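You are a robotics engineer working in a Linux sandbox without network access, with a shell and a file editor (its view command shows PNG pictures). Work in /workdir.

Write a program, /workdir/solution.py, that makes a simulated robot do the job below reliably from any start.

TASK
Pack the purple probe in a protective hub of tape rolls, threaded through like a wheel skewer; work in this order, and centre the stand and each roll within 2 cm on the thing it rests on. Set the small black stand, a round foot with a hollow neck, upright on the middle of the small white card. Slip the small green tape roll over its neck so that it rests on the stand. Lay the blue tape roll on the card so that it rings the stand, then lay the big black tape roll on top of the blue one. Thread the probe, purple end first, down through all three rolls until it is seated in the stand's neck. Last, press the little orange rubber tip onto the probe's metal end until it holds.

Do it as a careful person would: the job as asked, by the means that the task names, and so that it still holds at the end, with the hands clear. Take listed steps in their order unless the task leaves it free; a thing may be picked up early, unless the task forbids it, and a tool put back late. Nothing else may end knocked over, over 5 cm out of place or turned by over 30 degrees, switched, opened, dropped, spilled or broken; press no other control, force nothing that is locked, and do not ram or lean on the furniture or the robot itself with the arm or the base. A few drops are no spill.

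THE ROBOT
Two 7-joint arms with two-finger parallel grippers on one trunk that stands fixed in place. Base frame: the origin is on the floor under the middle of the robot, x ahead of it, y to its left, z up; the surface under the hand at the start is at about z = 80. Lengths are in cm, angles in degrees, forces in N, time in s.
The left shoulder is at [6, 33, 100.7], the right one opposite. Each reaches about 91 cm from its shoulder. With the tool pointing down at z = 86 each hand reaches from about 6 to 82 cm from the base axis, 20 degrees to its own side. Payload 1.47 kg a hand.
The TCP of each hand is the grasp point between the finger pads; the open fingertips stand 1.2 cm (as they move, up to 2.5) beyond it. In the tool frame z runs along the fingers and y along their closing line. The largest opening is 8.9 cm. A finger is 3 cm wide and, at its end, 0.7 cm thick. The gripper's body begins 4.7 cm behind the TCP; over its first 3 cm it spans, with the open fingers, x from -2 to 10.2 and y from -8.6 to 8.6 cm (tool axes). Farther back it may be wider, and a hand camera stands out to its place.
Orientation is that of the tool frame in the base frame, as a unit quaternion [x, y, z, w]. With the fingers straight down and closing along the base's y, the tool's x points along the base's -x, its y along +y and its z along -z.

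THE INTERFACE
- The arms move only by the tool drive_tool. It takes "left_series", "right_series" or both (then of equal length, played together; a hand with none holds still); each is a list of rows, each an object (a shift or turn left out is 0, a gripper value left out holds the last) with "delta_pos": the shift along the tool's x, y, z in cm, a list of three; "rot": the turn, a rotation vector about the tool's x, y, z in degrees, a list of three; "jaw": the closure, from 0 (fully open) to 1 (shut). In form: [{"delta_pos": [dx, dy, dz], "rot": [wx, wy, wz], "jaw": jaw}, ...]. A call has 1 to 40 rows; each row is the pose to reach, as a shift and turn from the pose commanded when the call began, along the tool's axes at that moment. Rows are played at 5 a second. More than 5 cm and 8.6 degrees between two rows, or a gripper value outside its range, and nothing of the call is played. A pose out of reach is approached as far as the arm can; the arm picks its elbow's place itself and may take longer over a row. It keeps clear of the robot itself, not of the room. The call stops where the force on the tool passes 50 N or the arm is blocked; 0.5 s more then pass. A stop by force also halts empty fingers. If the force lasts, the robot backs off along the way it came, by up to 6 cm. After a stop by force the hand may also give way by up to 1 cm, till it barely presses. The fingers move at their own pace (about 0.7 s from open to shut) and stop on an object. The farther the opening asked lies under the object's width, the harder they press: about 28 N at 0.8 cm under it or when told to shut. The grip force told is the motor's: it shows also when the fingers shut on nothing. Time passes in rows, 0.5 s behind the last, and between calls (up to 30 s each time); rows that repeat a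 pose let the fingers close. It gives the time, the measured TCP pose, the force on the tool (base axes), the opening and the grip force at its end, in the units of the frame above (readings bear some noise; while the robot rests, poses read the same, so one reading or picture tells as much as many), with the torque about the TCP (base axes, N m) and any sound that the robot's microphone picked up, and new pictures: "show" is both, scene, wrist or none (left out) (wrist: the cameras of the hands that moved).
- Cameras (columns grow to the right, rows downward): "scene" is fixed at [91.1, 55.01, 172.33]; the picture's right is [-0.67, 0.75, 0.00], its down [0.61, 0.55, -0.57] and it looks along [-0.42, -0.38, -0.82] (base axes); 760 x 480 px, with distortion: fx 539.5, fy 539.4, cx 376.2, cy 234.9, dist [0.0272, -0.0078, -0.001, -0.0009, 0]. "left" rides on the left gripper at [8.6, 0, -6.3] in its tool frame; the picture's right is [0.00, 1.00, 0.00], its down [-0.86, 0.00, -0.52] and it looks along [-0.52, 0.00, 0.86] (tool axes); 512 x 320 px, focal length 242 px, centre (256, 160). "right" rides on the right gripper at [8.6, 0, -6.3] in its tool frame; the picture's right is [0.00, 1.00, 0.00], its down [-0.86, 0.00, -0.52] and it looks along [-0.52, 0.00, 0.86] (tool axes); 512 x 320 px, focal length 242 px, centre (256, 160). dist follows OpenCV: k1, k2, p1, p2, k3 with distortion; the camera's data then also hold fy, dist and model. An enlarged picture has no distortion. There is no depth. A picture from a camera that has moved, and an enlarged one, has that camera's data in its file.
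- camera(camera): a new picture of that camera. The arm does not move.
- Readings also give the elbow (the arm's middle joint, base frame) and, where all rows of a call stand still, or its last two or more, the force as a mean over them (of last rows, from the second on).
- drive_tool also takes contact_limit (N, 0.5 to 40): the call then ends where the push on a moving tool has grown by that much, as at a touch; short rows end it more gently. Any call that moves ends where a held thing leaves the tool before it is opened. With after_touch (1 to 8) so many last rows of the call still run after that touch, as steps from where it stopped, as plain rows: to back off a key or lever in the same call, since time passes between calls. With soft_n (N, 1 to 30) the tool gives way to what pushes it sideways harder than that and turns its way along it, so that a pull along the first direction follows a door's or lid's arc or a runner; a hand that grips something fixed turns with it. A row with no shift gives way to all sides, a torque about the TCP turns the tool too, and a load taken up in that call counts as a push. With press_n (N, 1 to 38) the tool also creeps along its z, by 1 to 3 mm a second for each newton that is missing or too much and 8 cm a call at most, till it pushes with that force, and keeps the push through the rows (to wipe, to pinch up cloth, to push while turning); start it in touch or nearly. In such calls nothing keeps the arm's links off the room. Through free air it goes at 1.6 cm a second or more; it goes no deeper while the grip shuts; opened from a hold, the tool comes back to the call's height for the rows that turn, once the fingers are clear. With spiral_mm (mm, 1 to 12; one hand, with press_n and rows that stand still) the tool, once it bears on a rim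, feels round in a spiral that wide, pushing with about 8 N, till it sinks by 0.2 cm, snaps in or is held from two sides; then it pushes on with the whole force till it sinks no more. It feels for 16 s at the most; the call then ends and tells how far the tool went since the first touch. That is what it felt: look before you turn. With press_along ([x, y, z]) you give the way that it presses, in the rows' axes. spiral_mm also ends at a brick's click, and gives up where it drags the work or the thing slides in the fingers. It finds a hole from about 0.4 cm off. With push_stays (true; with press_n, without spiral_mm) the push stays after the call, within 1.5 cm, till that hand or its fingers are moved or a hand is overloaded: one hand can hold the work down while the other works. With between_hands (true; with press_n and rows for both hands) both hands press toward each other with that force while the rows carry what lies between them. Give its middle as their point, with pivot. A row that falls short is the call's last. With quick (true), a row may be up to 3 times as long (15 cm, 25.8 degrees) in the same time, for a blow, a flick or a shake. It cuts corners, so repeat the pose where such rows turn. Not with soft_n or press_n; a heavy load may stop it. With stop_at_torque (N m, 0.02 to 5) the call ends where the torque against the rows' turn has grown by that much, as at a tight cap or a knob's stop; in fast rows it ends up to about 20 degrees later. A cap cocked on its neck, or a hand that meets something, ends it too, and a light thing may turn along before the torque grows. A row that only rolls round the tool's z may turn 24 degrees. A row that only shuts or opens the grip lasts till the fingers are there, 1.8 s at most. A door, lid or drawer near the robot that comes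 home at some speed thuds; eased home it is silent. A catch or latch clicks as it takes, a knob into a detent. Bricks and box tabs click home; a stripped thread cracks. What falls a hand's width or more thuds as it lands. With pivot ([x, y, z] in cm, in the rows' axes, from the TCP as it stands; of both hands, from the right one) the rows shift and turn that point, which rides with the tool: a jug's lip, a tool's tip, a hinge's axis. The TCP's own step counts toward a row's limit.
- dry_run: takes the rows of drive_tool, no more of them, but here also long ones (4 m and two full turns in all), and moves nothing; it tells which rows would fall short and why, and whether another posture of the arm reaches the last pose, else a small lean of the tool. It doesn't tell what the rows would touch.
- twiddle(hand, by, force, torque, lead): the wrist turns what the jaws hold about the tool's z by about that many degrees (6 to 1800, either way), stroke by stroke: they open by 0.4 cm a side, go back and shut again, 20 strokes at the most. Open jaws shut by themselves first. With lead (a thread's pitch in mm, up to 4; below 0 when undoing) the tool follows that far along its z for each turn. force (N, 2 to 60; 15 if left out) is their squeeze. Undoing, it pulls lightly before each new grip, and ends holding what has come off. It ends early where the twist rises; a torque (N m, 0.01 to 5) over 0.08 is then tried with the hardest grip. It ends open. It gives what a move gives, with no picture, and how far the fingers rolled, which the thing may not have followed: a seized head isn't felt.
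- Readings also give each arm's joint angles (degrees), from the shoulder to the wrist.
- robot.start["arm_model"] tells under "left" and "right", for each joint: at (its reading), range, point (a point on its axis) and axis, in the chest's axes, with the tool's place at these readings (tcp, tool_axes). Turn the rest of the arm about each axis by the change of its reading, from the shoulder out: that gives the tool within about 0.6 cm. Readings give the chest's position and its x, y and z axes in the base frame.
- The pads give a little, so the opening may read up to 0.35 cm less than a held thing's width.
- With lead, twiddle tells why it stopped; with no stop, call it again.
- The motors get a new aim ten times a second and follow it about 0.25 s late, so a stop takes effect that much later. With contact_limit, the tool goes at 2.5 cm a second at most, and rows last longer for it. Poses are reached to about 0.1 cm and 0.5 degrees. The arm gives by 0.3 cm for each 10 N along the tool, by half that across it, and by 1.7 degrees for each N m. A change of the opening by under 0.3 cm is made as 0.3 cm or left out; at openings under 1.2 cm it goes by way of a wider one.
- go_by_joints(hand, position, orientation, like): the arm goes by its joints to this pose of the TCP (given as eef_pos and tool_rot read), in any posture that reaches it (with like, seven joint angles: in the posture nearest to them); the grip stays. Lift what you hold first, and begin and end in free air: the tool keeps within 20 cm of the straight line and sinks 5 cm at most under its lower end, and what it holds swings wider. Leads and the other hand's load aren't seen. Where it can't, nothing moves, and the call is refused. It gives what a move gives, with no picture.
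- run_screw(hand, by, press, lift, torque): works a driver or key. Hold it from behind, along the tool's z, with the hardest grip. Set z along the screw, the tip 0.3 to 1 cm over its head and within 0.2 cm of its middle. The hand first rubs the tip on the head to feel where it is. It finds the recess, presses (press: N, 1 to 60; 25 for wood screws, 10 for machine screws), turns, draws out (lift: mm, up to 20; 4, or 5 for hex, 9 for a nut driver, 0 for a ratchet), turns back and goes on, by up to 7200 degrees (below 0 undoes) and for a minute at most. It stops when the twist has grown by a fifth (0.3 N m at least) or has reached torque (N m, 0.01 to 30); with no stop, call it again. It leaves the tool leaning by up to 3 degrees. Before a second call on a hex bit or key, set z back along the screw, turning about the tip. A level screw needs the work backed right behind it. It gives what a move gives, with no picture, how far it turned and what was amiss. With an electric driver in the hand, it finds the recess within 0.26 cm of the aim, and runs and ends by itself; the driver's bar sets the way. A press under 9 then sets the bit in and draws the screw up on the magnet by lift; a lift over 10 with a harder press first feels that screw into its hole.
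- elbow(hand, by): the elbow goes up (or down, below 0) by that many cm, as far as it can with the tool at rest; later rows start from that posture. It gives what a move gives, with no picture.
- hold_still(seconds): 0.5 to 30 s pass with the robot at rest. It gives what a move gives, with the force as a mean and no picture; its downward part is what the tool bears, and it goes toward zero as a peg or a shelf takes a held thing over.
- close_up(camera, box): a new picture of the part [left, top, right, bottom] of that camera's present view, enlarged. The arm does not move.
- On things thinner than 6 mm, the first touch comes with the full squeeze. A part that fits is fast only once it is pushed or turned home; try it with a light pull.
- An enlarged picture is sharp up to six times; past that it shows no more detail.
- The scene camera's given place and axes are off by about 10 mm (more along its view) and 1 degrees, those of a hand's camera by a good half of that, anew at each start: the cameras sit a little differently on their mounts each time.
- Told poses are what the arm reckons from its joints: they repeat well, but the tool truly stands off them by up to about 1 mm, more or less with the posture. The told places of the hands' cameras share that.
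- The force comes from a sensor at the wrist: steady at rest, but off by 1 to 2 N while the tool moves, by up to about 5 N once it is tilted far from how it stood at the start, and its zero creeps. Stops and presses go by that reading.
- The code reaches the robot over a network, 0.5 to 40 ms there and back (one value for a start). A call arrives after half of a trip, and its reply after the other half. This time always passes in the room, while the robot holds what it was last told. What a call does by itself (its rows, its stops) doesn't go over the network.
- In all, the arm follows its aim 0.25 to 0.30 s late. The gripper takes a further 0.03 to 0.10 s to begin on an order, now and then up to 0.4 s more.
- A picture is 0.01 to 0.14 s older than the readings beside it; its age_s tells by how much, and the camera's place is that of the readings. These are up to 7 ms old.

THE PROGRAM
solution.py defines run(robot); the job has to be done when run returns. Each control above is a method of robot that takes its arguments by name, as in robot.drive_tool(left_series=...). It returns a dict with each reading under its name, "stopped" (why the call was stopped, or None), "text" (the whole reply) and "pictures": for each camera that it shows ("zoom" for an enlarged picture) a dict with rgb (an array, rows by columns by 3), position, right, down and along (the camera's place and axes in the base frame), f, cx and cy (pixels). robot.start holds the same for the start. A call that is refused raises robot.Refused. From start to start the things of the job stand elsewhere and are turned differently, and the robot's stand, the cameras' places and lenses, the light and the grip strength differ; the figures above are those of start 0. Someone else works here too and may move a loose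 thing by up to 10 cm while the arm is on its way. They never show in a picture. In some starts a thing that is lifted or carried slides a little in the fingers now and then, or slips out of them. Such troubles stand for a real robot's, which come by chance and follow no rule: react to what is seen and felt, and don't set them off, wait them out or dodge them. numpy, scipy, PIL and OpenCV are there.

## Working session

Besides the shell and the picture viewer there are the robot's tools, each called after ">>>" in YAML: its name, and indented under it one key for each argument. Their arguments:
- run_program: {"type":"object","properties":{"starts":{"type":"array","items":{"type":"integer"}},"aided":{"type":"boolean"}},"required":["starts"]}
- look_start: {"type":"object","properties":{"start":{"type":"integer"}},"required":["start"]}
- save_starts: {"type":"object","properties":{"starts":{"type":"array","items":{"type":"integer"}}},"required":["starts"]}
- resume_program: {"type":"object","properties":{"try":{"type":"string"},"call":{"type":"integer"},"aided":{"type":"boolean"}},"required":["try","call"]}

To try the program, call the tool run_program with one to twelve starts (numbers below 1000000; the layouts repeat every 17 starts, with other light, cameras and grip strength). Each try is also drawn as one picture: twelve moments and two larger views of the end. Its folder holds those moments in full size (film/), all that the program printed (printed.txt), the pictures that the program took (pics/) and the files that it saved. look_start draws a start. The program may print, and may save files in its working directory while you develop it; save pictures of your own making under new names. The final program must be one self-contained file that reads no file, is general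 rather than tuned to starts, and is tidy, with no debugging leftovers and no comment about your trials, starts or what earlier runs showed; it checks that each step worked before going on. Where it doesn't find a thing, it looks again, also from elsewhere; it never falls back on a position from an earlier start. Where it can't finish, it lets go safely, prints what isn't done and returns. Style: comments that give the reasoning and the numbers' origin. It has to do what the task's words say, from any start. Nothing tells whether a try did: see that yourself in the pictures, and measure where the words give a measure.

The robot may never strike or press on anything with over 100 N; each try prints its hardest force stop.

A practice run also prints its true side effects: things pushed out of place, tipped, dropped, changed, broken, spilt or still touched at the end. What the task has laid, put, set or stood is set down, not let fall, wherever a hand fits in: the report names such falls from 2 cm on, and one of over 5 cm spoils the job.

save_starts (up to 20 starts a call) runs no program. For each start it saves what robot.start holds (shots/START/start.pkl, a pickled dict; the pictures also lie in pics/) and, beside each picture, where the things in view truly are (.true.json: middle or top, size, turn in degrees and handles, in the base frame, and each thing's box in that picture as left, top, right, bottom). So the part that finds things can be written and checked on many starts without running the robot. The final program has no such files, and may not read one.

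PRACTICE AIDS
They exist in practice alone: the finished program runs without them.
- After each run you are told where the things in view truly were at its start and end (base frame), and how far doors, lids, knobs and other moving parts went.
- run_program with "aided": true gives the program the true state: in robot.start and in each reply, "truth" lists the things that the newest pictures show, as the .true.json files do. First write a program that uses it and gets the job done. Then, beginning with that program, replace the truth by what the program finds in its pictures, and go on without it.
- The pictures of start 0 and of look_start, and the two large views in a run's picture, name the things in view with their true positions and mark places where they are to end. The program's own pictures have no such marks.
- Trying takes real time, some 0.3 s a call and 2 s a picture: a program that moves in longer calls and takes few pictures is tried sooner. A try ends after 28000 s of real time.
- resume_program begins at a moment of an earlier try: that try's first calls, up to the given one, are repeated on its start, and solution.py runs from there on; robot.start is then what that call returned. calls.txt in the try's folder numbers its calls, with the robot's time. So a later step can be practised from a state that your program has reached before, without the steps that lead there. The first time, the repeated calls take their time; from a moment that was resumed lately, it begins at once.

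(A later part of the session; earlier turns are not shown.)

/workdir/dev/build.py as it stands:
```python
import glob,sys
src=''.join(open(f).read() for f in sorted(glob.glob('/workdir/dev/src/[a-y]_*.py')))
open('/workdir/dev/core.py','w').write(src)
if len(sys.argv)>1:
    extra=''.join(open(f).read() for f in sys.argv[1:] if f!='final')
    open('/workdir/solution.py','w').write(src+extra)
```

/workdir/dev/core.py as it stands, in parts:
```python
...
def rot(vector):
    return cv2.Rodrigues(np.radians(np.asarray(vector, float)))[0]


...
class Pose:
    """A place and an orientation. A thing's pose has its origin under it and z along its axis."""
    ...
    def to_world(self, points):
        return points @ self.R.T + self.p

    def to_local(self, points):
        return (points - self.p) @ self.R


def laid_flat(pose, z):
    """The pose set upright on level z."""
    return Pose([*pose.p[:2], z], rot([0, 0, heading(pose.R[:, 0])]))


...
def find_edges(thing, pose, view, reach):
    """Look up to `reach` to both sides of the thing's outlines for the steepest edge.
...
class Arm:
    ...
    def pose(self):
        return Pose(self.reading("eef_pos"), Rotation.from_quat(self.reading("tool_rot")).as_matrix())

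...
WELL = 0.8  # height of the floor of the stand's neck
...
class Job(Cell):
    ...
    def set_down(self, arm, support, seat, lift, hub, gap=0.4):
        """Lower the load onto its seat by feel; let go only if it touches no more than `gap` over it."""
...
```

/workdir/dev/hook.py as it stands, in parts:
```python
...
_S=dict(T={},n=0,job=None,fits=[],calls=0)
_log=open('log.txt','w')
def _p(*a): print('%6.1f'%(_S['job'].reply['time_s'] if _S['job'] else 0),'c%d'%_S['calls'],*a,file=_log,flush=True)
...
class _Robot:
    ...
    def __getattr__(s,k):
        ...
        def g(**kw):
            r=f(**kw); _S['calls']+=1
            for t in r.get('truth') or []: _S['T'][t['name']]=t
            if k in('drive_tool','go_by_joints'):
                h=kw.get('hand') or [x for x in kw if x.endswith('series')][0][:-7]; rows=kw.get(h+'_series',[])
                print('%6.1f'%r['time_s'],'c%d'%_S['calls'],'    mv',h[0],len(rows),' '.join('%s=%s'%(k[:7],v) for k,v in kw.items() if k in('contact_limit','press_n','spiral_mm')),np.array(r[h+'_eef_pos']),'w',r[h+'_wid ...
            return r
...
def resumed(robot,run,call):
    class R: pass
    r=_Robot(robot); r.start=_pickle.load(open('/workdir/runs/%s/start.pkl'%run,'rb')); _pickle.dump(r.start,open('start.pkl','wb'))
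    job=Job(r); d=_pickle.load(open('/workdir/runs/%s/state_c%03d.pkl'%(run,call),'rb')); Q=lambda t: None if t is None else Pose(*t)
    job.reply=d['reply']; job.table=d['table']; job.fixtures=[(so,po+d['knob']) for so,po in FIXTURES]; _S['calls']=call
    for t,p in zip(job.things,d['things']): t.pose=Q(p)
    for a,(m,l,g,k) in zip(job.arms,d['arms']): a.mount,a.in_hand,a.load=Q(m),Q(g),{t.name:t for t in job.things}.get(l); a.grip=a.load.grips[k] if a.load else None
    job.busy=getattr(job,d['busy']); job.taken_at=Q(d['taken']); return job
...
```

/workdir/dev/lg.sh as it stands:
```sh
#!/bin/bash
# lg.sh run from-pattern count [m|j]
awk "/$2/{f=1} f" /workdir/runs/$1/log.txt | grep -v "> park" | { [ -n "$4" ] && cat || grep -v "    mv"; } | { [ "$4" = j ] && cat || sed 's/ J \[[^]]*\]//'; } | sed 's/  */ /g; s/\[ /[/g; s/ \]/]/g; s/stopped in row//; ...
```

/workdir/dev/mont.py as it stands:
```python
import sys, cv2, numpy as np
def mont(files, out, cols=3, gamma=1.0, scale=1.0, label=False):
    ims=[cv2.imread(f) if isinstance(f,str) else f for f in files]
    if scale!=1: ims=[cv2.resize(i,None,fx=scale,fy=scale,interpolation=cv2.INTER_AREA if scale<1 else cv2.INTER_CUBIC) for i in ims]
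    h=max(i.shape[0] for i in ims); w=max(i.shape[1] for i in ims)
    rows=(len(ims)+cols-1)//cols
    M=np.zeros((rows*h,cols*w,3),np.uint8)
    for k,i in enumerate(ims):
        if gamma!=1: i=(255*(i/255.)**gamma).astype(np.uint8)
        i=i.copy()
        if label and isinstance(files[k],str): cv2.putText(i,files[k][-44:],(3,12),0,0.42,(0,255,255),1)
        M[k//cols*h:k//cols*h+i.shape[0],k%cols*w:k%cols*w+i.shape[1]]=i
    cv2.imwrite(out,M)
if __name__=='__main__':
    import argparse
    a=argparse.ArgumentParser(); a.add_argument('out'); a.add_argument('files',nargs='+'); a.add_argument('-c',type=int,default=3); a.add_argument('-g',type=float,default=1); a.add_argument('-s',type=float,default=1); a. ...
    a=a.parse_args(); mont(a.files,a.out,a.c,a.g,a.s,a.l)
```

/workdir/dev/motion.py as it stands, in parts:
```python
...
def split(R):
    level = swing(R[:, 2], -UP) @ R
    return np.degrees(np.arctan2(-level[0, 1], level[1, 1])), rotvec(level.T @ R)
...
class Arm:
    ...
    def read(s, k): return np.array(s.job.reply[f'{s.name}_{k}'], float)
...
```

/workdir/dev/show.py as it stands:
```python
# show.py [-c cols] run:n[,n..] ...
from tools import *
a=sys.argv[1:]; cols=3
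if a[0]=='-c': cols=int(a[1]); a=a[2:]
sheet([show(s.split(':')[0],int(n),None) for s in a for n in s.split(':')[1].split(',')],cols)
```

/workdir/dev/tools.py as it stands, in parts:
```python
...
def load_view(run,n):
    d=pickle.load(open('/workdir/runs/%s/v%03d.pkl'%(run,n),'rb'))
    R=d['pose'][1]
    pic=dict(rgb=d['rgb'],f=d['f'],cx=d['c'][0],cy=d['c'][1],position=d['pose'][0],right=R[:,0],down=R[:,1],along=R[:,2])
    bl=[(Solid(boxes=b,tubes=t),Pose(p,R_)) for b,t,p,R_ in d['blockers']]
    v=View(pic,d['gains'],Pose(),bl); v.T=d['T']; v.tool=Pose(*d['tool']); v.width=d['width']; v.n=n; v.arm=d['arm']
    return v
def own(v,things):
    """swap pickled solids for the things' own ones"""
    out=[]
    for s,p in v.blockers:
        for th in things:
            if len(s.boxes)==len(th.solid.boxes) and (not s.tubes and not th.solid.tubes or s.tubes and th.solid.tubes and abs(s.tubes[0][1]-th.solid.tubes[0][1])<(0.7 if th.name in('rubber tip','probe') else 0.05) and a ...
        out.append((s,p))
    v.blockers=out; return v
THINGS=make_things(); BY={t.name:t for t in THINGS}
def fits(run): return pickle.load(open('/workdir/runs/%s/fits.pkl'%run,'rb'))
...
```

```bash
cd /workdir; dev/lg.sh 016_start6 "pick probe" 200 j | grep -A14 -- "-> True" | head -30; grep -i -m3 "refus" runs/016_start6/calls.txt | cut -c1-400;  tail -8 runs/016_start6/calls.txt | cut -c1-300; dev/lg.sh 016_start15 "rests_on probe" 24 m;  cd dev; python3 - <<'EOF'
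from tools import *
for n in (26,27,28,29):
    v=load_view('016_start12',n); t=v.T['probe stand']; print(n,t['centre'],t['tilt'],v.tool.p,v.tool.to_local(np.array(t['centre'])).round(2))
EOF
python3 show.py 016_start15:53,55,57,58 016_start12:28 016_start1:38
```

```text
c161 -> True
c161 > set_down left stand 
c161 > plan_yaw left 
c161 -> 30
c161 > inspect_support left stand 
c162 mv l 11 [35.67 -15.01 105.99] w 0.99 F [-0.8 0.7 -0.6] J [-54 -17 112 99 -7 62 -117] 
c162 < inspect_support RAISED Setback('the left arm finds no way')
c162 < set_down RAISED Setback('the left arm finds no way')
c162 > put_back left
c162 < put_back RAISED Setback('the left arm finds no way')
c162 > put_back left
c162 < put_back RAISED Setback('the left arm finds no way')
c162 > put_back left
c162 < put_back RAISED Setback('the left arm finds no way')
c162 > put_back left
156 283.8 s close_up
157 287.1 s drive_tool
158 287.1 s close_up
159 290.3 s drive_tool
160 291.7 s drive_tool
161 293.4 s drive_tool
162 296.6 s drive_tool
163 300.1 s go_by_joints
c139 > rests_on probe stand 
c140 v53 confirm probe q 0.82 [50.59 17.47 86.99] tilt 0.0 ERR [-0.21 -0.53 -0.31] ttilt 0
c140 v53 confirm probe q 0.89 [50.57 17.45 86.97] tilt 0.4 ERR [-0.23 -0.55 -0.33] ttilt 0
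c140 -> True
c140 > pick rubber tip 
c140 > plan_grasp rubber tip 
c140 grasp right [68.06 -6.89 82.6] -66.81856745108138 [-0. -15. 0.] 1.45 3.5 cpu 3.9
c141 mv l 6 [53.46 28.05 105.72] w 3.19 F [0.5 1.2 0.7] 
c142 mv l 0 [29.97 48.05 107.98] w 3.19 F [0.4 0. -0.2] 
c143 mv r 24 [67.22 -5.02 90.82] w 2.73 F [-0.2 0.2 0.3] 
c144 mv r 2 [67.29 -4.92 90.74] w 3.53 F [0. 0.1 0.4] 
c145 v54 confirm rubber tip q 1.00 [68.07 -6.94 80.72] tilt 0.0 ERR [0.07 0.06 -0.38] ttilt 0
c145 v54 confirm rubber tip q 1.00 [68.16 -7.15 80.46] tilt 1.0 ERR [0.16 -0.15 -0.64] ttilt 0
c146 mv r 4 contact=5 [67.72 -6.23 85.05] w 3.53 F [-0.1 0.1 0.4] 
c147 v55 confirm rubber tip q 1.00 [68.07 -6.92 80.7] tilt 0.0 ERR [0.07 0.08 -0.4] ttilt 0
c147 v55 confirm rubber tip q 1.00 [68.14 -7.09 80.57] tilt 0.5 ERR [0.14 -0.09 -0.53] ttilt 0
c147 > grab right rubber tip 
c148 mv r 11 contact=5 [67.99 -6.69 82.75] w 3.53 F [-1.1 -0.2 3.5] 
c149 mv r 2 [67.99 -6.64 82.82] w 1.55 F [-1.8 -0.4 4.7] 
c150 mv r 6 [67.76 -6.18 85.55] w 1.55 F [-0.1 -0.1 0.1] 
c150 -> True
c150 > press_on right
c150 > plan_yaw right 
c150 -> 345
26 [67.3, 3.0, 82.7] 0 [67.31  2.99 95.02] [-3.000e-02 -1.000e-02  1.232e+01]
27 [67.3, 3.0, 82.7] 0 [67.38  3.03 88.81] [0.   0.09 6.11]
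28 [43.3, 14.2, 85.3] 0 [43.34 14.18 88.3 ] [-0.04  0.04  3.  ]
29 [43.3, 14.2, 85.3] 0 [43.25 14.14 88.29] [-0.05 -0.06  2.99]
```

View /workdir/pics/a.png

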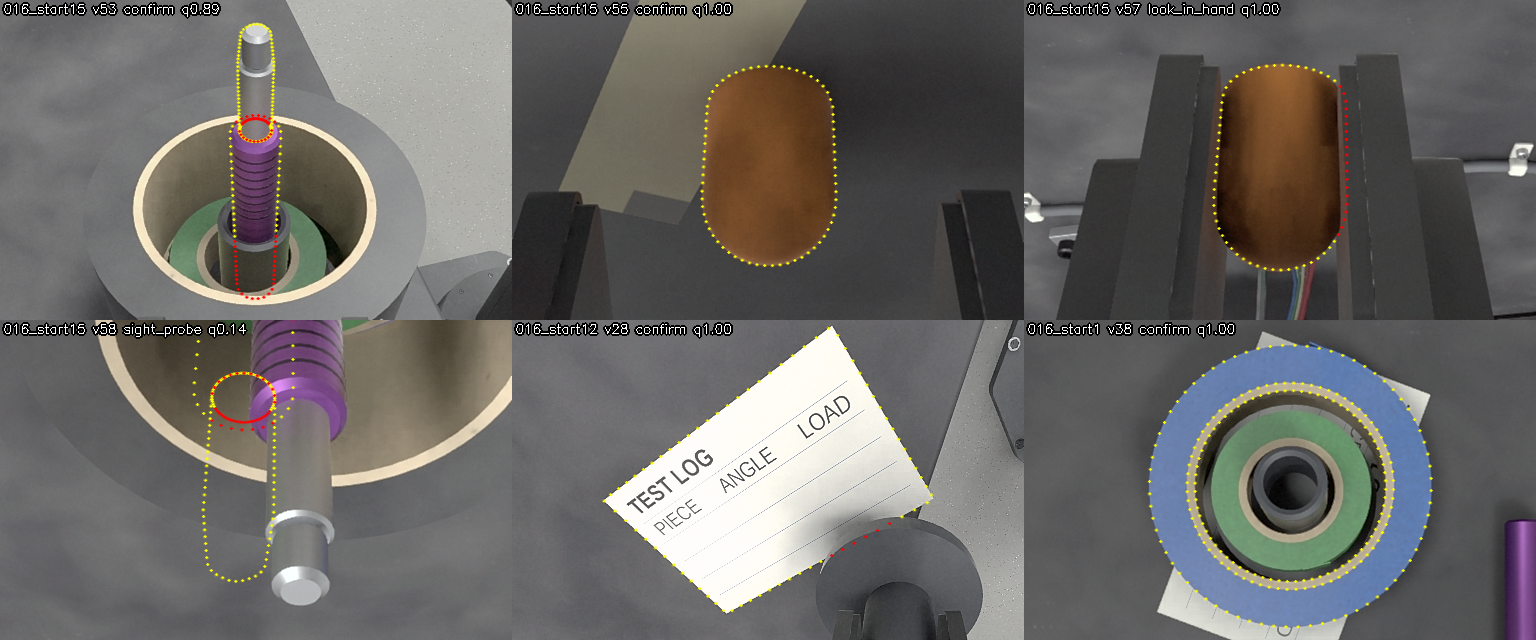

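```bash
cd /workdir; grep -H mount runs/01[56]_*/log.txt | sed 's/runs.//; s/.log.txt:.*mount//; s/  */ /g' | paste - - | cut -c1-170; dev/lg.sh 016_start15 "calibrate" 22 j; grep "confirm" runs/016_start15/log.txt | awk 'NR%2==1' | sed 's/.*fit //; s/\] tilt.*ERR/] ERR/; s/  */ /g' | sed -n '8,40p'
```

```text
015_start0 [-0.68 0.1 0.13] [0.28 0.15 0.26] table 79.95	015_start0 [-0.05 -0.25 0.27] [0.44 0.1 0.28] table 79.96
015_start1 [ 0.19 0.39 -0.61] [0.05 0.24 0.09] table 79.92	015_start1 [-0.19 -0.11 0.16] [-0.07 -0.24 0.13] table 79.92
015_start10 [ 0.34 -0.16 -0.88] [0.11 0.33 0.1 ] table 79.89	015_start10 [-0.78 -0.53 0.94] [-0.21 -0.21 0.22] table 79.90
015_start3 [ 0.22 -0.63 0.38] [-0.47 -0.06 -0.02] table 79.97	015_start3 [-0.02 -0.3 -0.35] [-0.03 -0.47 -0.3 ] table 79.97
015_start4 [0.47 0.11 1.06] [0.23 0.44 0.04] table 79.96	015_start4 [-0.36 -0.4 1.71] [ 0.51 0.04 -0.05] table 79.96
015_start5 [ 0.39 -0.47 -0.46] [ 0.03 0.03 -0.05] table 79.96	015_start5 [0.58 0.23 0.09] [ 0.94 0.01 -0.17] table 79.96
015_start6 [-0.27 -0.53 -0.24] [ 0.29 -0.6 -0.25] table 79.88	015_start6 [ 0.28 -0.2 -0.39] [-0.29 -0.12 -0.09] table 79.88
016_start1 [ 0.19 0.4 -0.63] [0.04 0.24 0.04] table 79.95	016_start1 [-0.24 -0.17 0.15] [-0.25 -0.09 0.08] table 79.95
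016_start12 [-0.54 -0.36 0.58] [ 0.05 -0.5 -0.25] table 79.97	016_start12 [-0.13 -0.16 -0.92] [-0.32 0.1 0.03] table 79.97
016_start15 [ 0.25 -0.36 -0.47] [ 0.3 -0.04 0.2 ] table 79.64	016_start15 [ 0.03 -0.01 -1.19] [-0.03 -0.26 0.07] table 79.65
016_start16 [-0.11 -0.35 0.69] [ 0.1 -0.07 -0.13] table 79.94	016_start16 [-0.27 -0.02 1.24] [ 0.26 -0.19 -0.05] table 79.94
016_start3 [ 0.21 -0.64 0.4 ] [-0.44 -0.04 -0.1 ] table 79.93	016_start3 [-0.05 -0.35 -0.32] [-0.15 -0.42 -0.27] table 79.93
016_start4 [0.42 0.02 1.09] [0.08 0.52 0.22] table 79.93	016_start4 [-0.36 -0.41 1.75] [ 0.54 0.02 -0.04] table 79.93
016_start6 [-0.31 -0.51 -0.3 ] [ 0.28 -0.52 -0.19] table 79.95	016_start6 [ 0.2 -0.25 -0.46] [-0.47 0.03 0. ] table 79.95
016_start8 [-0.57 -0.05 0.37] [-0.15 -0.05 0.07] table 79.78	016_start8 [-0.29 -0.34 -0.58] [0.3 0.07 0.02] table 79.78
c2 > calibrate right
c2 > search card 
c3 mv r 0 [29.98 -48.05 107.97] w 8.87 F [-0.2 0. -0.1] J [-31 -38 -1 132 0 86 -102] 
c4 mv l 27 [59.93 49.98 108.29] w 8.87 F [-0.5 1.2 -0.3] J [23 -6 -42 114 9 41 -25] 
c6 v4 confirm card q 0.70 [85.91 64.25 80.05] tilt 0.0 ERR [35.21 46.15 0.05] ttilt 0
c6 v4 confirm card q 0.87 [86.37 64.42 79.13] tilt 1.6 ERR [35.67 46.32 -0.87] ttilt 0
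c6 > search card 
c7 mv l 1 [59.9 49.94 108.41] w 8.87 F [-0.8 0.8 -0.5] J [23 -6 -41 114 9 41 -24] 
c9 v6 confirm card q 0.49 [51.27 18.95 80.05] tilt 0.0 ERR [0.57 0.85 0.05] ttilt 0
c9 v6 confirm card q 1.00 [50.84 18.02 78.56] tilt 0.3 ERR [0.14 -0.08 -1.44] ttilt 0
c10 mv l 0 [29.97 47.99 107.96] w 8.87 F [0.1 -0.1 0.2] J [-31 -38 -1 132 -1 86 -101] 
c11 mv r 26 [46.15 12.68 104.06] w 8.87 F [0. 0.2 -0.2] J [4 19 53 94 -19 59 -88] 
c13 mv r 6 [53.54 11.91 92.84] w 8.87 F [0.1 0. -0.4] J [-1 46 53 81 -10 59 -108] 
c15 mv r 4 [48.82 15.81 90.07] w 8.87 F [-0.2 0.3 0.1] J [16 33 39 96 -29 43 -82] 
c17 mv r 15 [48.87 15.77 90.] w 8.87 F [-0.4 -0.1 -0.2] J [32 28 20 97 -15 40 10] 
c19 mv r 15 [48.9 15.86 90.03] w 8.87 F [0. 0.4 -0.2] J [47 27 2 98 -1 39 101] 
c21 mv r 4 [44.44 19.96 92.96] w 8.87 F [-0.2 0.2 0.2] J [68 35 -9 80 -25 63 127] 
c23 mv r 6 [46.13 12.62 104.01] w 8.87 F [0.2 0.2 -0.1] J [51 12 -3 95 1 56 100] 
c24 mount [0.25 -0.36 -0.47] [0.3 -0.04 0.2] table 79.64
c24 > calibrate left
c25 mv r 0 [29.99 -48. 108.02] w 8.87 F [0.1 0.3 0.2] J [-30 -38 -1 131 0 87 -101] 
c26 mv l 15 [50.7 18.29 103.67] w 8.87 F [-0.1 -0.4 0.6] J [-8 -2 26 107 1 75 -101] 
v28 confirm green roll q 0.93 [49.11 3.07 80.61] ERR [ 0.21 0.07 -0.29] ttilt 0
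v29 confirm black roll q 0.93 [ 60.17 -44.58 82.05] ERR [ 0.27 0.12 -0.35] ttilt 0
v30 confirm stand q 0.85 [76.72 7.6 82.42] ERR [ 0.32 0.1 -0.28] ttilt 0
v31 confirm stand q 0.80 [76.69 7.56 82.46] ERR [ 0.29 0.06 -0.24] ttilt 0
v32 confirm card q 0.97 [50.92 18.26 79.71] ERR [ 0.22 0.16 -0.29] ttilt 0
v33 confirm stand q 0.94 [50.96 18.26 82.53] ERR [ 0.16 0.16 -0.27] ttilt 0
v34 confirm green roll q 1.00 [48.95 3.01 80.62] ERR [ 0.05 0.01 -0.28] ttilt 0
v35 confirm green roll q 1.00 [48.96 3.04 80.62] ERR [ 0.06 0.04 -0.28] ttilt 0
v36 confirm stand q 0.89 [50.76 18.16 82.53] ERR [-0.04 0.06 -0.27] ttilt 0
v38 confirm green roll q 1.00 [50.76 18.17 82.02] ERR [-0.04 0.07 -0.28] ttilt 0
v39 confirm blue roll q 1.00 [58.38 36.53 80.92] ERR [-0.02 0.03 -0.28] ttilt 0
v40 confirm blue roll q 0.99 [58.46 36.57 80.96] ERR [ 0.06 0.07 -0.24] ttilt 0
v41 confirm stand q 0.97 [50.77 18.11 82.53] ERR [-0.03 0.01 -0.27] ttilt 0
v43 confirm blue roll q 0.98 [50.51 18.25 80.99] ERR [-0.09 0.05 -0.31] ttilt 0
v44 confirm black roll q 0.91 [ 59.99 -44.56 82.03] ERR [ 0.09 0.14 -0.37] ttilt 0
v45 confirm black roll q 0.93 [ 60.02 -44.54 82. ] ERR [ 0.12 0.16 -0.4 ] ttilt 0
v46 confirm blue roll q 0.96 [50.49 18.42 80.97] ERR [-0.11 0.22 -0.33] ttilt 0
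v48 confirm black roll q 0.81 [50.4 18.47 84.59] ERR [-0. 0.17 -0.41] ttilt 0
v49 confirm probe q 0.97 [ 50.88 -15. 80.44] ERR [ 0.28 0. -0.36] ttilt 90
v50 confirm probe q 0.97 [ 51.01 -15.01 80.44] ERR [ 0.41 -0.01 -0.36] ttilt 90
v51 confirm stand q 0.98 [50.72 17.68 82.54] ERR [-0.08 -0.32 -0.26] ttilt 0
v53 confirm probe q 0.82 [50.59 17.47 86.99] ERR [-0.21 -0.53 -0.31] ttilt 0
v54 confirm rubber tip q 1.00 [68.07 -6.94 80.72] ERR [ 0.07 0.06 -0.38] ttilt 0
v55 confirm rubber tip q 1.00 [68.07 -6.92 80.7 ] ERR [ 0.07 0.08 -0.4 ] ttilt 0
v59 confirm rubber tip q 1.00 [68.29 -6.96 80.65] ERR [ 0.09 0.04 -0.45] ttilt 0
v60 confirm rubber tip q 1.00 [68.24 -6.92 80.64] ERR [ 0.04 0.08 -0.46] ttilt 0
v64 confirm rubber tip q 1.00 [68.29 -6.99 80.65] ERR [ 0.09 0.01 -0.45] ttilt 0
v65 confirm rubber tip q 1.00 [68.35 -6.99 80.64] ERR [ 0.15 0.01 -0.46] ttilt 0
v69 confirm rubber tip q 1.00 [68.43 -6.97 80.61] ERR [ 0.03 0.03 -0.49] ttilt 0
v70 confirm rubber tip q 1.00 [68.42 -6.92 80.6 ] ERR [ 0.02 0.08 -0.5 ] ttilt 0
v74 confirm rubber tip q 0.99 [68.64 -6.88 80.6 ] ERR [ 0.04 0.02 -0.5 ] ttilt 0
v75 confirm rubber tip q 0.99 [68.65 -6.89 80.6 ] ERR [ 0.05 0.01 -0.5 ] ttilt 0
v79 confirm rubber tip q 0.96 [68.74 -6.88 80.7 ] ERR [ 0.04 0.02 -0.4 ] ttilt 0
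```

```bash
cd /workdir/dev; cat > t_cal.py <<'EOF'
from tools import *
np.set_printoptions(suppress=True,precision=2,linewidth=200,floatmode='fixed',sign=' ')
card=BY['card']; D={}
for run in sorted(glob.glob('/workdir/runs/016_*'))+['015_start0','015_start5','015_start10']:
    run=run.split('/')[-1]; F=fits(run); last={}
    for f in F:
        if f['who']=='card_edges' and f['q']>0.6: last[f['n']]=f
    for n,f in last.items():
        v=own(load_view(run,n),THINGS); pose=Pose(*f['pose'])
        places,planes,_,clear,_=find_edges(card,pose,v,0.15)
        true=(np.abs(np.sum(planes*(places-v.pose.p),axis=1))<0.06)&(clear>0.9)
        t=v.T['test log card']; 
        D.setdefault((run,v.arm),[]).append((v.pose,pose.to_local(places[true]),planes[true]@v.pose.R,pose,v.focal))
pickle.dump(D,open('/tmp/cal.pkl','wb'))
for (run,arm),S in D.items():
    c0=laid_flat(S[-1][3],80); out=''
    S=[(a,b*[1,1,1] if (c0.R[:,0]@p.R[:,0])>0 else b*[-1,-1,1],c) for a,b,c,p,f in S]
    for free in ((),('f',),('s',)):
        def misses(x):
            mount,cd=Pose(x[:3],rot(x[3:6])),Pose(c0.p+x[6:9],rot([0,0,x[9]])@c0.R); k=1+x[10]*('f' in free); s=1+x[10]*('s' in free)
            return np.concatenate([np.sum(pl*[k,k,1]*(told@mount).to_local(cd.to_world(p*s)),axis=1) for told,p,pl in S])
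        x=least_squares(lambda x:np.r_[misses(x)/0.2,x[:6]/0.6,x[8]/1.0,x[10]/0.05],np.zeros(11)).x
        out+=' | %s z%5.2f k%5.2f%% rms %.3f'%(free,x[8],100*x[10],misses(x).std())
    print(run,arm[0],len(S),'f %.1f'%D[run,arm][0][4],out)
EOF
python3 t_cal.py
```

```text
016_start1 r 7 f 242.4  | () z-0.08 k 0.00% rms 0.015 | ('f',) z-0.08 k 0.12% rms 0.015 | ('s',) z-0.08 k 0.44% rms 0.014
016_start1 l 7 f 242.4  | () z-0.03 k 0.00% rms 0.024 | ('f',) z-0.03 k 0.83% rms 0.023 | ('s',) z-0.03 k 0.32% rms 0.024
016_start12 r 7 f 242.4  | () z-0.04 k 0.00% rms 0.028 | ('f',) z-0.04 k 0.21% rms 0.029 | ('s',) z-0.03 k 0.34% rms 0.028
016_start12 l 7 f 242.4  | () z-0.01 k 0.00% rms 0.013 | ('f',) z-0.00 k-0.46% rms 0.014 | ('s',) z-0.01 k-0.43% rms 0.014
016_start15 r 7 f 242.4  | () z-0.48 k 0.00% rms 0.049 | ('f',) z-0.48 k 1.32% rms 0.046 | ('s',) z-0.48 k 0.60% rms 0.048
016_start15 l 7 f 242.4  | () z 0.04 k 0.00% rms 0.025 | ('f',) z 0.04 k-0.32% rms 0.026 | ('s',) z 0.04 k 0.29% rms 0.024
016_start16 r 7 f 242.4  | () z-0.09 k 0.00% rms 0.023 | ('f',) z-0.08 k 1.88% rms 0.018 | ('s',) z-0.08 k 1.33% rms 0.018
016_start16 l 7 f 242.4  | () z 0.02 k 0.00% rms 0.022 | ('f',) z 0.01 k 1.29% rms 0.021 | ('s',) z 0.02 k 1.10% rms 0.021
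016_start3 r 7 f 242.4  | () z-0.10 k 0.00% rms 0.015 | ('f',) z-0.10 k 1.12% rms 0.014 | ('s',) z-0.09 k 0.47% rms 0.013
016_start3 l 7 f 242.4  | () z 0.00 k 0.00% rms 0.018 | ('f',) z 0.00 k-0.32% rms 0.018 | ('s',) z 0.00 k-0.12% rms 0.018
016_start4 r 7 f 242.4  | () z-0.11 k 0.00% rms 0.022 | ('f',) z-0.11 k 1.40% rms 0.021 | ('s',) z-0.11 k 0.71% rms 0.022
016_start4 l 7 f 242.4  | () z 0.08 k 0.00% rms 0.018 | ('f',) z 0.08 k 1.25% rms 0.018 | ('s',) z 0.09 k 0.95% rms 0.018
016_start6 r 7 f 242.4  | () z-0.07 k 0.00% rms 0.017 | ('f',) z-0.07 k-0.13% rms 0.017 | ('s',) z-0.07 k-0.18% rms 0.017
016_start6 l 7 f 242.4  | () z-0.04 k 0.00% rms 0.018 | ('f',) z-0.04 k 0.46% rms 0.017 | ('s',) z-0.04 k 0.10% rms 0.018
016_start8 r 7 f 242.4  | () z-0.31 k 0.00% rms 0.041 | ('f',) z-0.30 k 1.30% rms 0.040 | ('s',) z-0.30 k 1.10% rms 0.039
016_start8 l 7 f 242.4  | () z-0.04 k 0.00% rms 0.018 | ('f',) z-0.04 k-0.67% rms 0.018 | ('s',) z-0.04 k-0.08% rms 0.018
015_start0 r 7 f 242.4  | () z-0.07 k 0.00% rms 0.019 | ('f',) z-0.07 k 0.92% rms 0.017 | ('s',) z-0.06 k 0.86% rms 0.017
015_start0 l 7 f 242.4  | () z 0.07 k 0.00% rms 0.034 | ('f',) z 0.07 k 1.42% rms 0.031 | ('s',) z 0.07 k 1.38% rms 0.030
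015_start5 r 7 f 242.4  | () z-0.06 k 0.00% rms 0.022 | ('f',) z-0.06 k 0.24% rms 0.022 | ('s',) z-0.06 k 0.27% rms 0.021
015_start5 l 7 f 242.4  | () z-0.01 k 0.00% rms 0.029 | ('f',) z-0.02 k 1.33% rms 0.025 | ('s',) z-0.01 k 1.38% rms 0.025
015_start10 r 7 f 242.4  | () z-0.16 k 0.00% rms 0.018 | ('f',) z-0.16 k-0.15% rms 0.019 | ('s',) z-0.16 k 0.04% rms 0.018
015_start10 l 7 f 242.4  | () z-0.03 k 0.00% rms 0.017 | ('f',) z-0.03 k 0.69% rms 0.018 | ('s',) z-0.03 k 0.21% rms 0.017
```

```bash
cd /workdir/dev; python3 - <<'EOF'
s=open('hook.py').read()
s=s.replace("            r=f(**kw); _S['calls']+=1\n","            try: r=f(**kw)\n            except s.Refused as e: _p('REFUSED',k,{a:np.round(b,2).tolist() if a!='hand' and 'series' not in a else '' for a,b in kw.items()},e); raise\n            _S['calls']+=1\n").replace("if k in('drive_tool','go_by_joints'):","if k in('drive_tool','go_by_joints','elbow'):")
open('hook.py','w').write(s)
EOF
cat > x_1.py <<'EOF'

def run(robot):
    job=resumed(robot,'016_start6',161); arm=job.left
    try: job.set_down(arm,job.stand,WELL,7.5,job.things[:5],0.7)
    except Setback as e: print(e)
    for by in (5,30,-10,30):
        job.reply=job.robot.elbow(hand='left',by=by); print(job.reply['text'][:200], job.reply['left_elbow'])
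    try: job.set_down(arm,job.stand,WELL,7.5,job.things[:5],0.7)
    except Setback as e: print(e)
    _log.close()
EOF
python3 build.py hook.py x_1.py
```

```text
(no output)
```

>>> resume_program:
  try: "016_start6"
  call: 161
  aided: true

```text
start 6: the program ran to its end; ended at 324 s after 16 calls; force stops 0; side effects: none; picture: runs/017_start6/film.png
truly, at the start (base frame, cm): probe stand middle [66.1, 2.2, 82.7], turned 19.0 degrees; test log card middle [44.3, -7.4, 80.0], turned -172.0 degrees; insulating tape middle [48.5, 12.3, 80.9], turned 50.0 degrees; masking tape middle [50.6, 27.4, 81.2], turned 67.0 degrees; duct tape middle [38.9, -46.9, 82.4], turned 94.0 degrees; touch probe middle [40.6, -15.0, 80.8], turned -90.0 degrees; probe stand well top [66.1, 2.2, 80.8], turned 19.0 degrees; rubber tip middle [58.0, -7.0, 81.1], turned -90.0 degrees; meter switch middle [66.3, -21.7, 85.7], turned to 60.0 degrees (shut 0.0, open 60.0); log button middle [63.7, -28.5, 85.2], slid to -0.0 (shut 0.0, open 0.4); plus jog button middle [64.2, 32.3, 85.6], slid to -0.0 (shut 0.0, open 0.4); tare button middle [67.5, -26.3, 85.2], slid to -0.0 (shut 0.0, open 0.4); clear button middle [67.5, -30.7, 85.2], slid to -0.0 (shut 0.0, open 0.4); minus jog button middle [64.2, 36.3, 85.6], slid to -0.0 (shut 0.0, open 0.4); stop knob middle [69.3, 29.9, 87.9], slid to 0.0 (shut 0.0, open 0.8); unit dial middle [66.3, -35.3, 85.7], turned to -40.0 degrees (shut -40.0, open 40.0)
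truly, at the end (base frame, cm): probe stand middle [44.2, -7.4, 82.8], turned 22.0 degrees; test log card middle [44.3, -7.4, 80.0], turned -172.0 degrees; insulating tape middle [44.2, -7.7, 82.3], turned 45.0 degrees; masking tape middle [44.3, -7.1, 81.3], turned 62.0 degrees; duct tape middle [44.3, -7.2, 85.0], turned 88.0 degrees; touch probe middle [44.3, -7.5, 87.3], turned -51.0 degrees; probe stand well top [44.2, -7.4, 80.9], turned 22.0 degrees; rubber tip middle [58.0, -7.0, 81.1], turned -90.0 degrees; meter switch middle [66.3, -21.7, 85.7], turned to 60.0 degrees (shut 0.0, open 60.0); turntable middle [80.4, 5.0, 90.9], turned to 90.0 degrees (shut 0.0, open 90.0); tare button middle [67.5, -26.3, 85.2], slid to -0.0 (shut 0.0, open 0.4); log button middle [63.7, -28.5, 85.2], slid to -0.0 (shut 0.0, open 0.4); white bar middle [82.2, 5.0, 95.0], turned -90.0 degrees; force plate middle [82.2, 5.0, 93.7], slid to -0.0 (shut 0.0, open 0.0); clear button middle [67.5, -30.7, 85.2], slid to -0.0 (shut 0.0, open 0.4); unit dial middle [66.3, -35.3, 85.7], turned to -40.0 degrees (shut -40.0, open 40.0)
truly, parts that move: meter switch turns from 0 (shut) to 60 (open) degrees: 60 at the start, 60 to 60 on the way, 60 at the end; log button slides from 0 (shut) to 4 (open) mm: -0 at the start, -0 to -0 on the way, -0 at the end; plus jog button slides from 0 (shut) to 4 (open) mm: -0 at the start, -0 to -0 on the way, -0 at the end; tare button slides from 0 (shut) to 4 (open) mm: -0 at the start, -0 to -0 on the way, -0 at the end; clear button slides from 0 (shut) to 4 (open) mm: -0 at the start, -0 to -0 on the way, -0 at the end; minus jog button slides from 0 (shut) to 4 (open) mm: -0 at the start, -0 to -0 on the way, -0 at the end; stop knob slides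 from 0 (shut) to 8 (open) mm: 0 at the start, 0 to 0 on the way, 0 at the end; unit dial turns from -40 (shut) to 40 (open) degrees: -40 at the start, -40 to -40 on the way, -40 at the end
the left arm finds no way
time_s: 297.9
left_eef_pos: [35.68, -15.03, 105.94]
left_tool_rot: [0.0, 0.976, -0.002, 0.217]
left_force: [-0.7, 0.7, -0.8]
left_wrist_torque: [-0.09, -0.08, -0.06]
left_width: 0.99
left_grip_force:  [6.21, 23.1, 128.79]
time_s: 298.8
left_eef_pos: [35.68, -15.03, 105.92]
left_tool_rot: [0.001, 0.976, -0.002, 0.217]
left_force: [-0.6, 0.7, -0.8]
left_wrist_torque: [-0.09, -0.07, -0.06]
left_width: 0.99
left_grip_force [6.21, 23.1, 128.79]
time_s: 300.5
left_eef_pos: [35.68, -15.01, 105.92]
left_tool_rot: [0.0, 0.976, -0.003, 0.217]
left_force: [-0.8, 0.6, -0.8]
left_wrist_torque: [-0.08, -0.09, -0.06]
left_width: 0.99
left_grip_force:  [-5.5, 13.51, 120.01]
time_s: 302.0
left_eef_pos: [35.68, -15.02, 105.94]
left_tool_rot: [0.0, 0.976, -0.002, 0.217]
left_force: [-0.6, 0.7, -0.7]
left_wrist_torque: [-0.09, -0.07, -0.06]
left_width: 0.99
left_grip_force:  [4.61, 22.29, 128.39]
```

```bash
cd /workdir; d=$(ls -d runs/017*); echo $d; cut -c1-420 $d/log.txt | head -30
```

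```text
runs/017_start6
 293.4 c161 > set_down left stand    
 293.4 c161 > plan_yaw left   
 293.4 c161    -> 30
 293.4 c161 > inspect_support left stand 
 293.4 c161 > park right
 296.8 c162     mv l 11  [ 35.68 -15.01 105.95] w 0.99 F [-0.7  0.5 -0.6] J [ -54  -17  112   99   -7   62 -117] 
 296.8 c162 REFUSED go_by_joints {'hand': '', 'position': [46.09, 0.7, 105.95], 'orientation': [-0.22, 0.82, -0.14, -0.52], 'like': [16.92, 37.67, 0.0, 65.63, 49.93, 120.25, -124.64]} it found no way there; nothing moved
 296.8 c162 < inspect_support RAISED Setback('the left arm finds no way')
 296.8 c162 < set_down RAISED Setback('the left arm finds no way')
 297.9 c163     mv l 0  [ 35.68 -15.03 105.94] w 0.99 F [-0.7  0.7 -0.8] J [ -66  -11  128   98  -15   63 -111] 
 298.8 c164     mv l 0  [ 35.68 -15.03 105.92] w 0.99 F [-0.6  0.7 -0.8] J [ -66  -12  128   98  -15   63 -112] 
 300.5 c165     mv l 0  [ 35.68 -15.01 105.92] w 0.99 F [-0.8  0.6 -0.8] J [ -46  -50   83   97   35   70 -144] 
 302.0 c166     mv l 0  [ 35.68 -15.02 105.94] w 0.99 F [-0.6  0.7 -0.7] J [ -57  -15  116   99   -9   62 -115] 
 302.0 c166 > set_down left stand    
 302.0 c166 > plan_yaw left   
 302.0 c166    -> 30
 302.0 c166 > inspect_support left stand 
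 302.0 c166 > park right
 305.7 c167     mv l 14  [46.08  0.64 99.06] w 0.99 F [ 2.  -5.3 -0.8] J [-138  -47  139   70   67  129 -140] 
 305.7 c168   fit v1 confirm stand q 0.93 [44.18 -7.56 82.79] tilt 0.0 moved [-0.03 -0.24  0.  ] ERR [-0.02 -0.16 -0.01] ttilt 0
 305.7 c168   fit v1 confirm stand q 0.95 [44.24 -7.41 83.06] tilt 1.2 moved [ 0.03 -0.09  0.27] ERR [ 0.04 -0.01  0.26] ttilt 0
 305.7 c168 > park right
 308.0 c169     mv l 5  [46.51 -6.26 98.75] w 0.99 F [ 2.  -5.3 -0.5] J [-138  -52  143   60   74  125 -131] 
 308.0 c170   fit v2 look_in_hand probe q 0.50 [44.02 -7.67 94.38] tilt 0.4 moved [-0.23 -0.12 -0.18] ERR [ 0.02  0.03 -0.12] ttilt 4
 308.0 c170   fit v2 look_in_hand probe q 0.50 [44.02 -7.67 94.38] tilt 0.4 moved [-0.23 -0.12 -0.18] ERR [ 0.02  0.03 -0.12] ttilt 4
 308.0 c170   fit v2 look_in_hand probe q 0.67 [43.86 -7.8  94.11] tilt 2.4 moved [-0.93 -0.57 -0.29] ERR [-0.14 -0.1  -0.39] ttilt 4
 308.0 c170   fit v2 look_in_hand probe q 0.57 [43.87 -7.77 94.73] tilt 5.8 moved [ 0.14  0.08 -0.1 ] ERR [-0.13 -0.07  0.23] ttilt 4
 308.0 c170   fit v2 look_in_hand probe q 0.60 [44.97 -6.99 94.29] tilt 24.7 moved [-0.5  -0.15 -0.06] ERR [ 0.97  0.71 -0.21] ttilt 4
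 308.0 c170   fit v2 look_in_hand probe q 0.58 [43.29 -8.15 95.04] tilt 22.1 moved [ 0.12  0.03 -0.25] ERR [-0.71 -0.45  0.54] ttilt 4
 308.0 c170   fit v2 look_in_hand probe q 0.58 [43.88 -7.76 93.76] tilt 0.8 moved [-0.37 -0.21  0.  ] ERR [-0.12 -0.06 -0.74] ttilt 4
```

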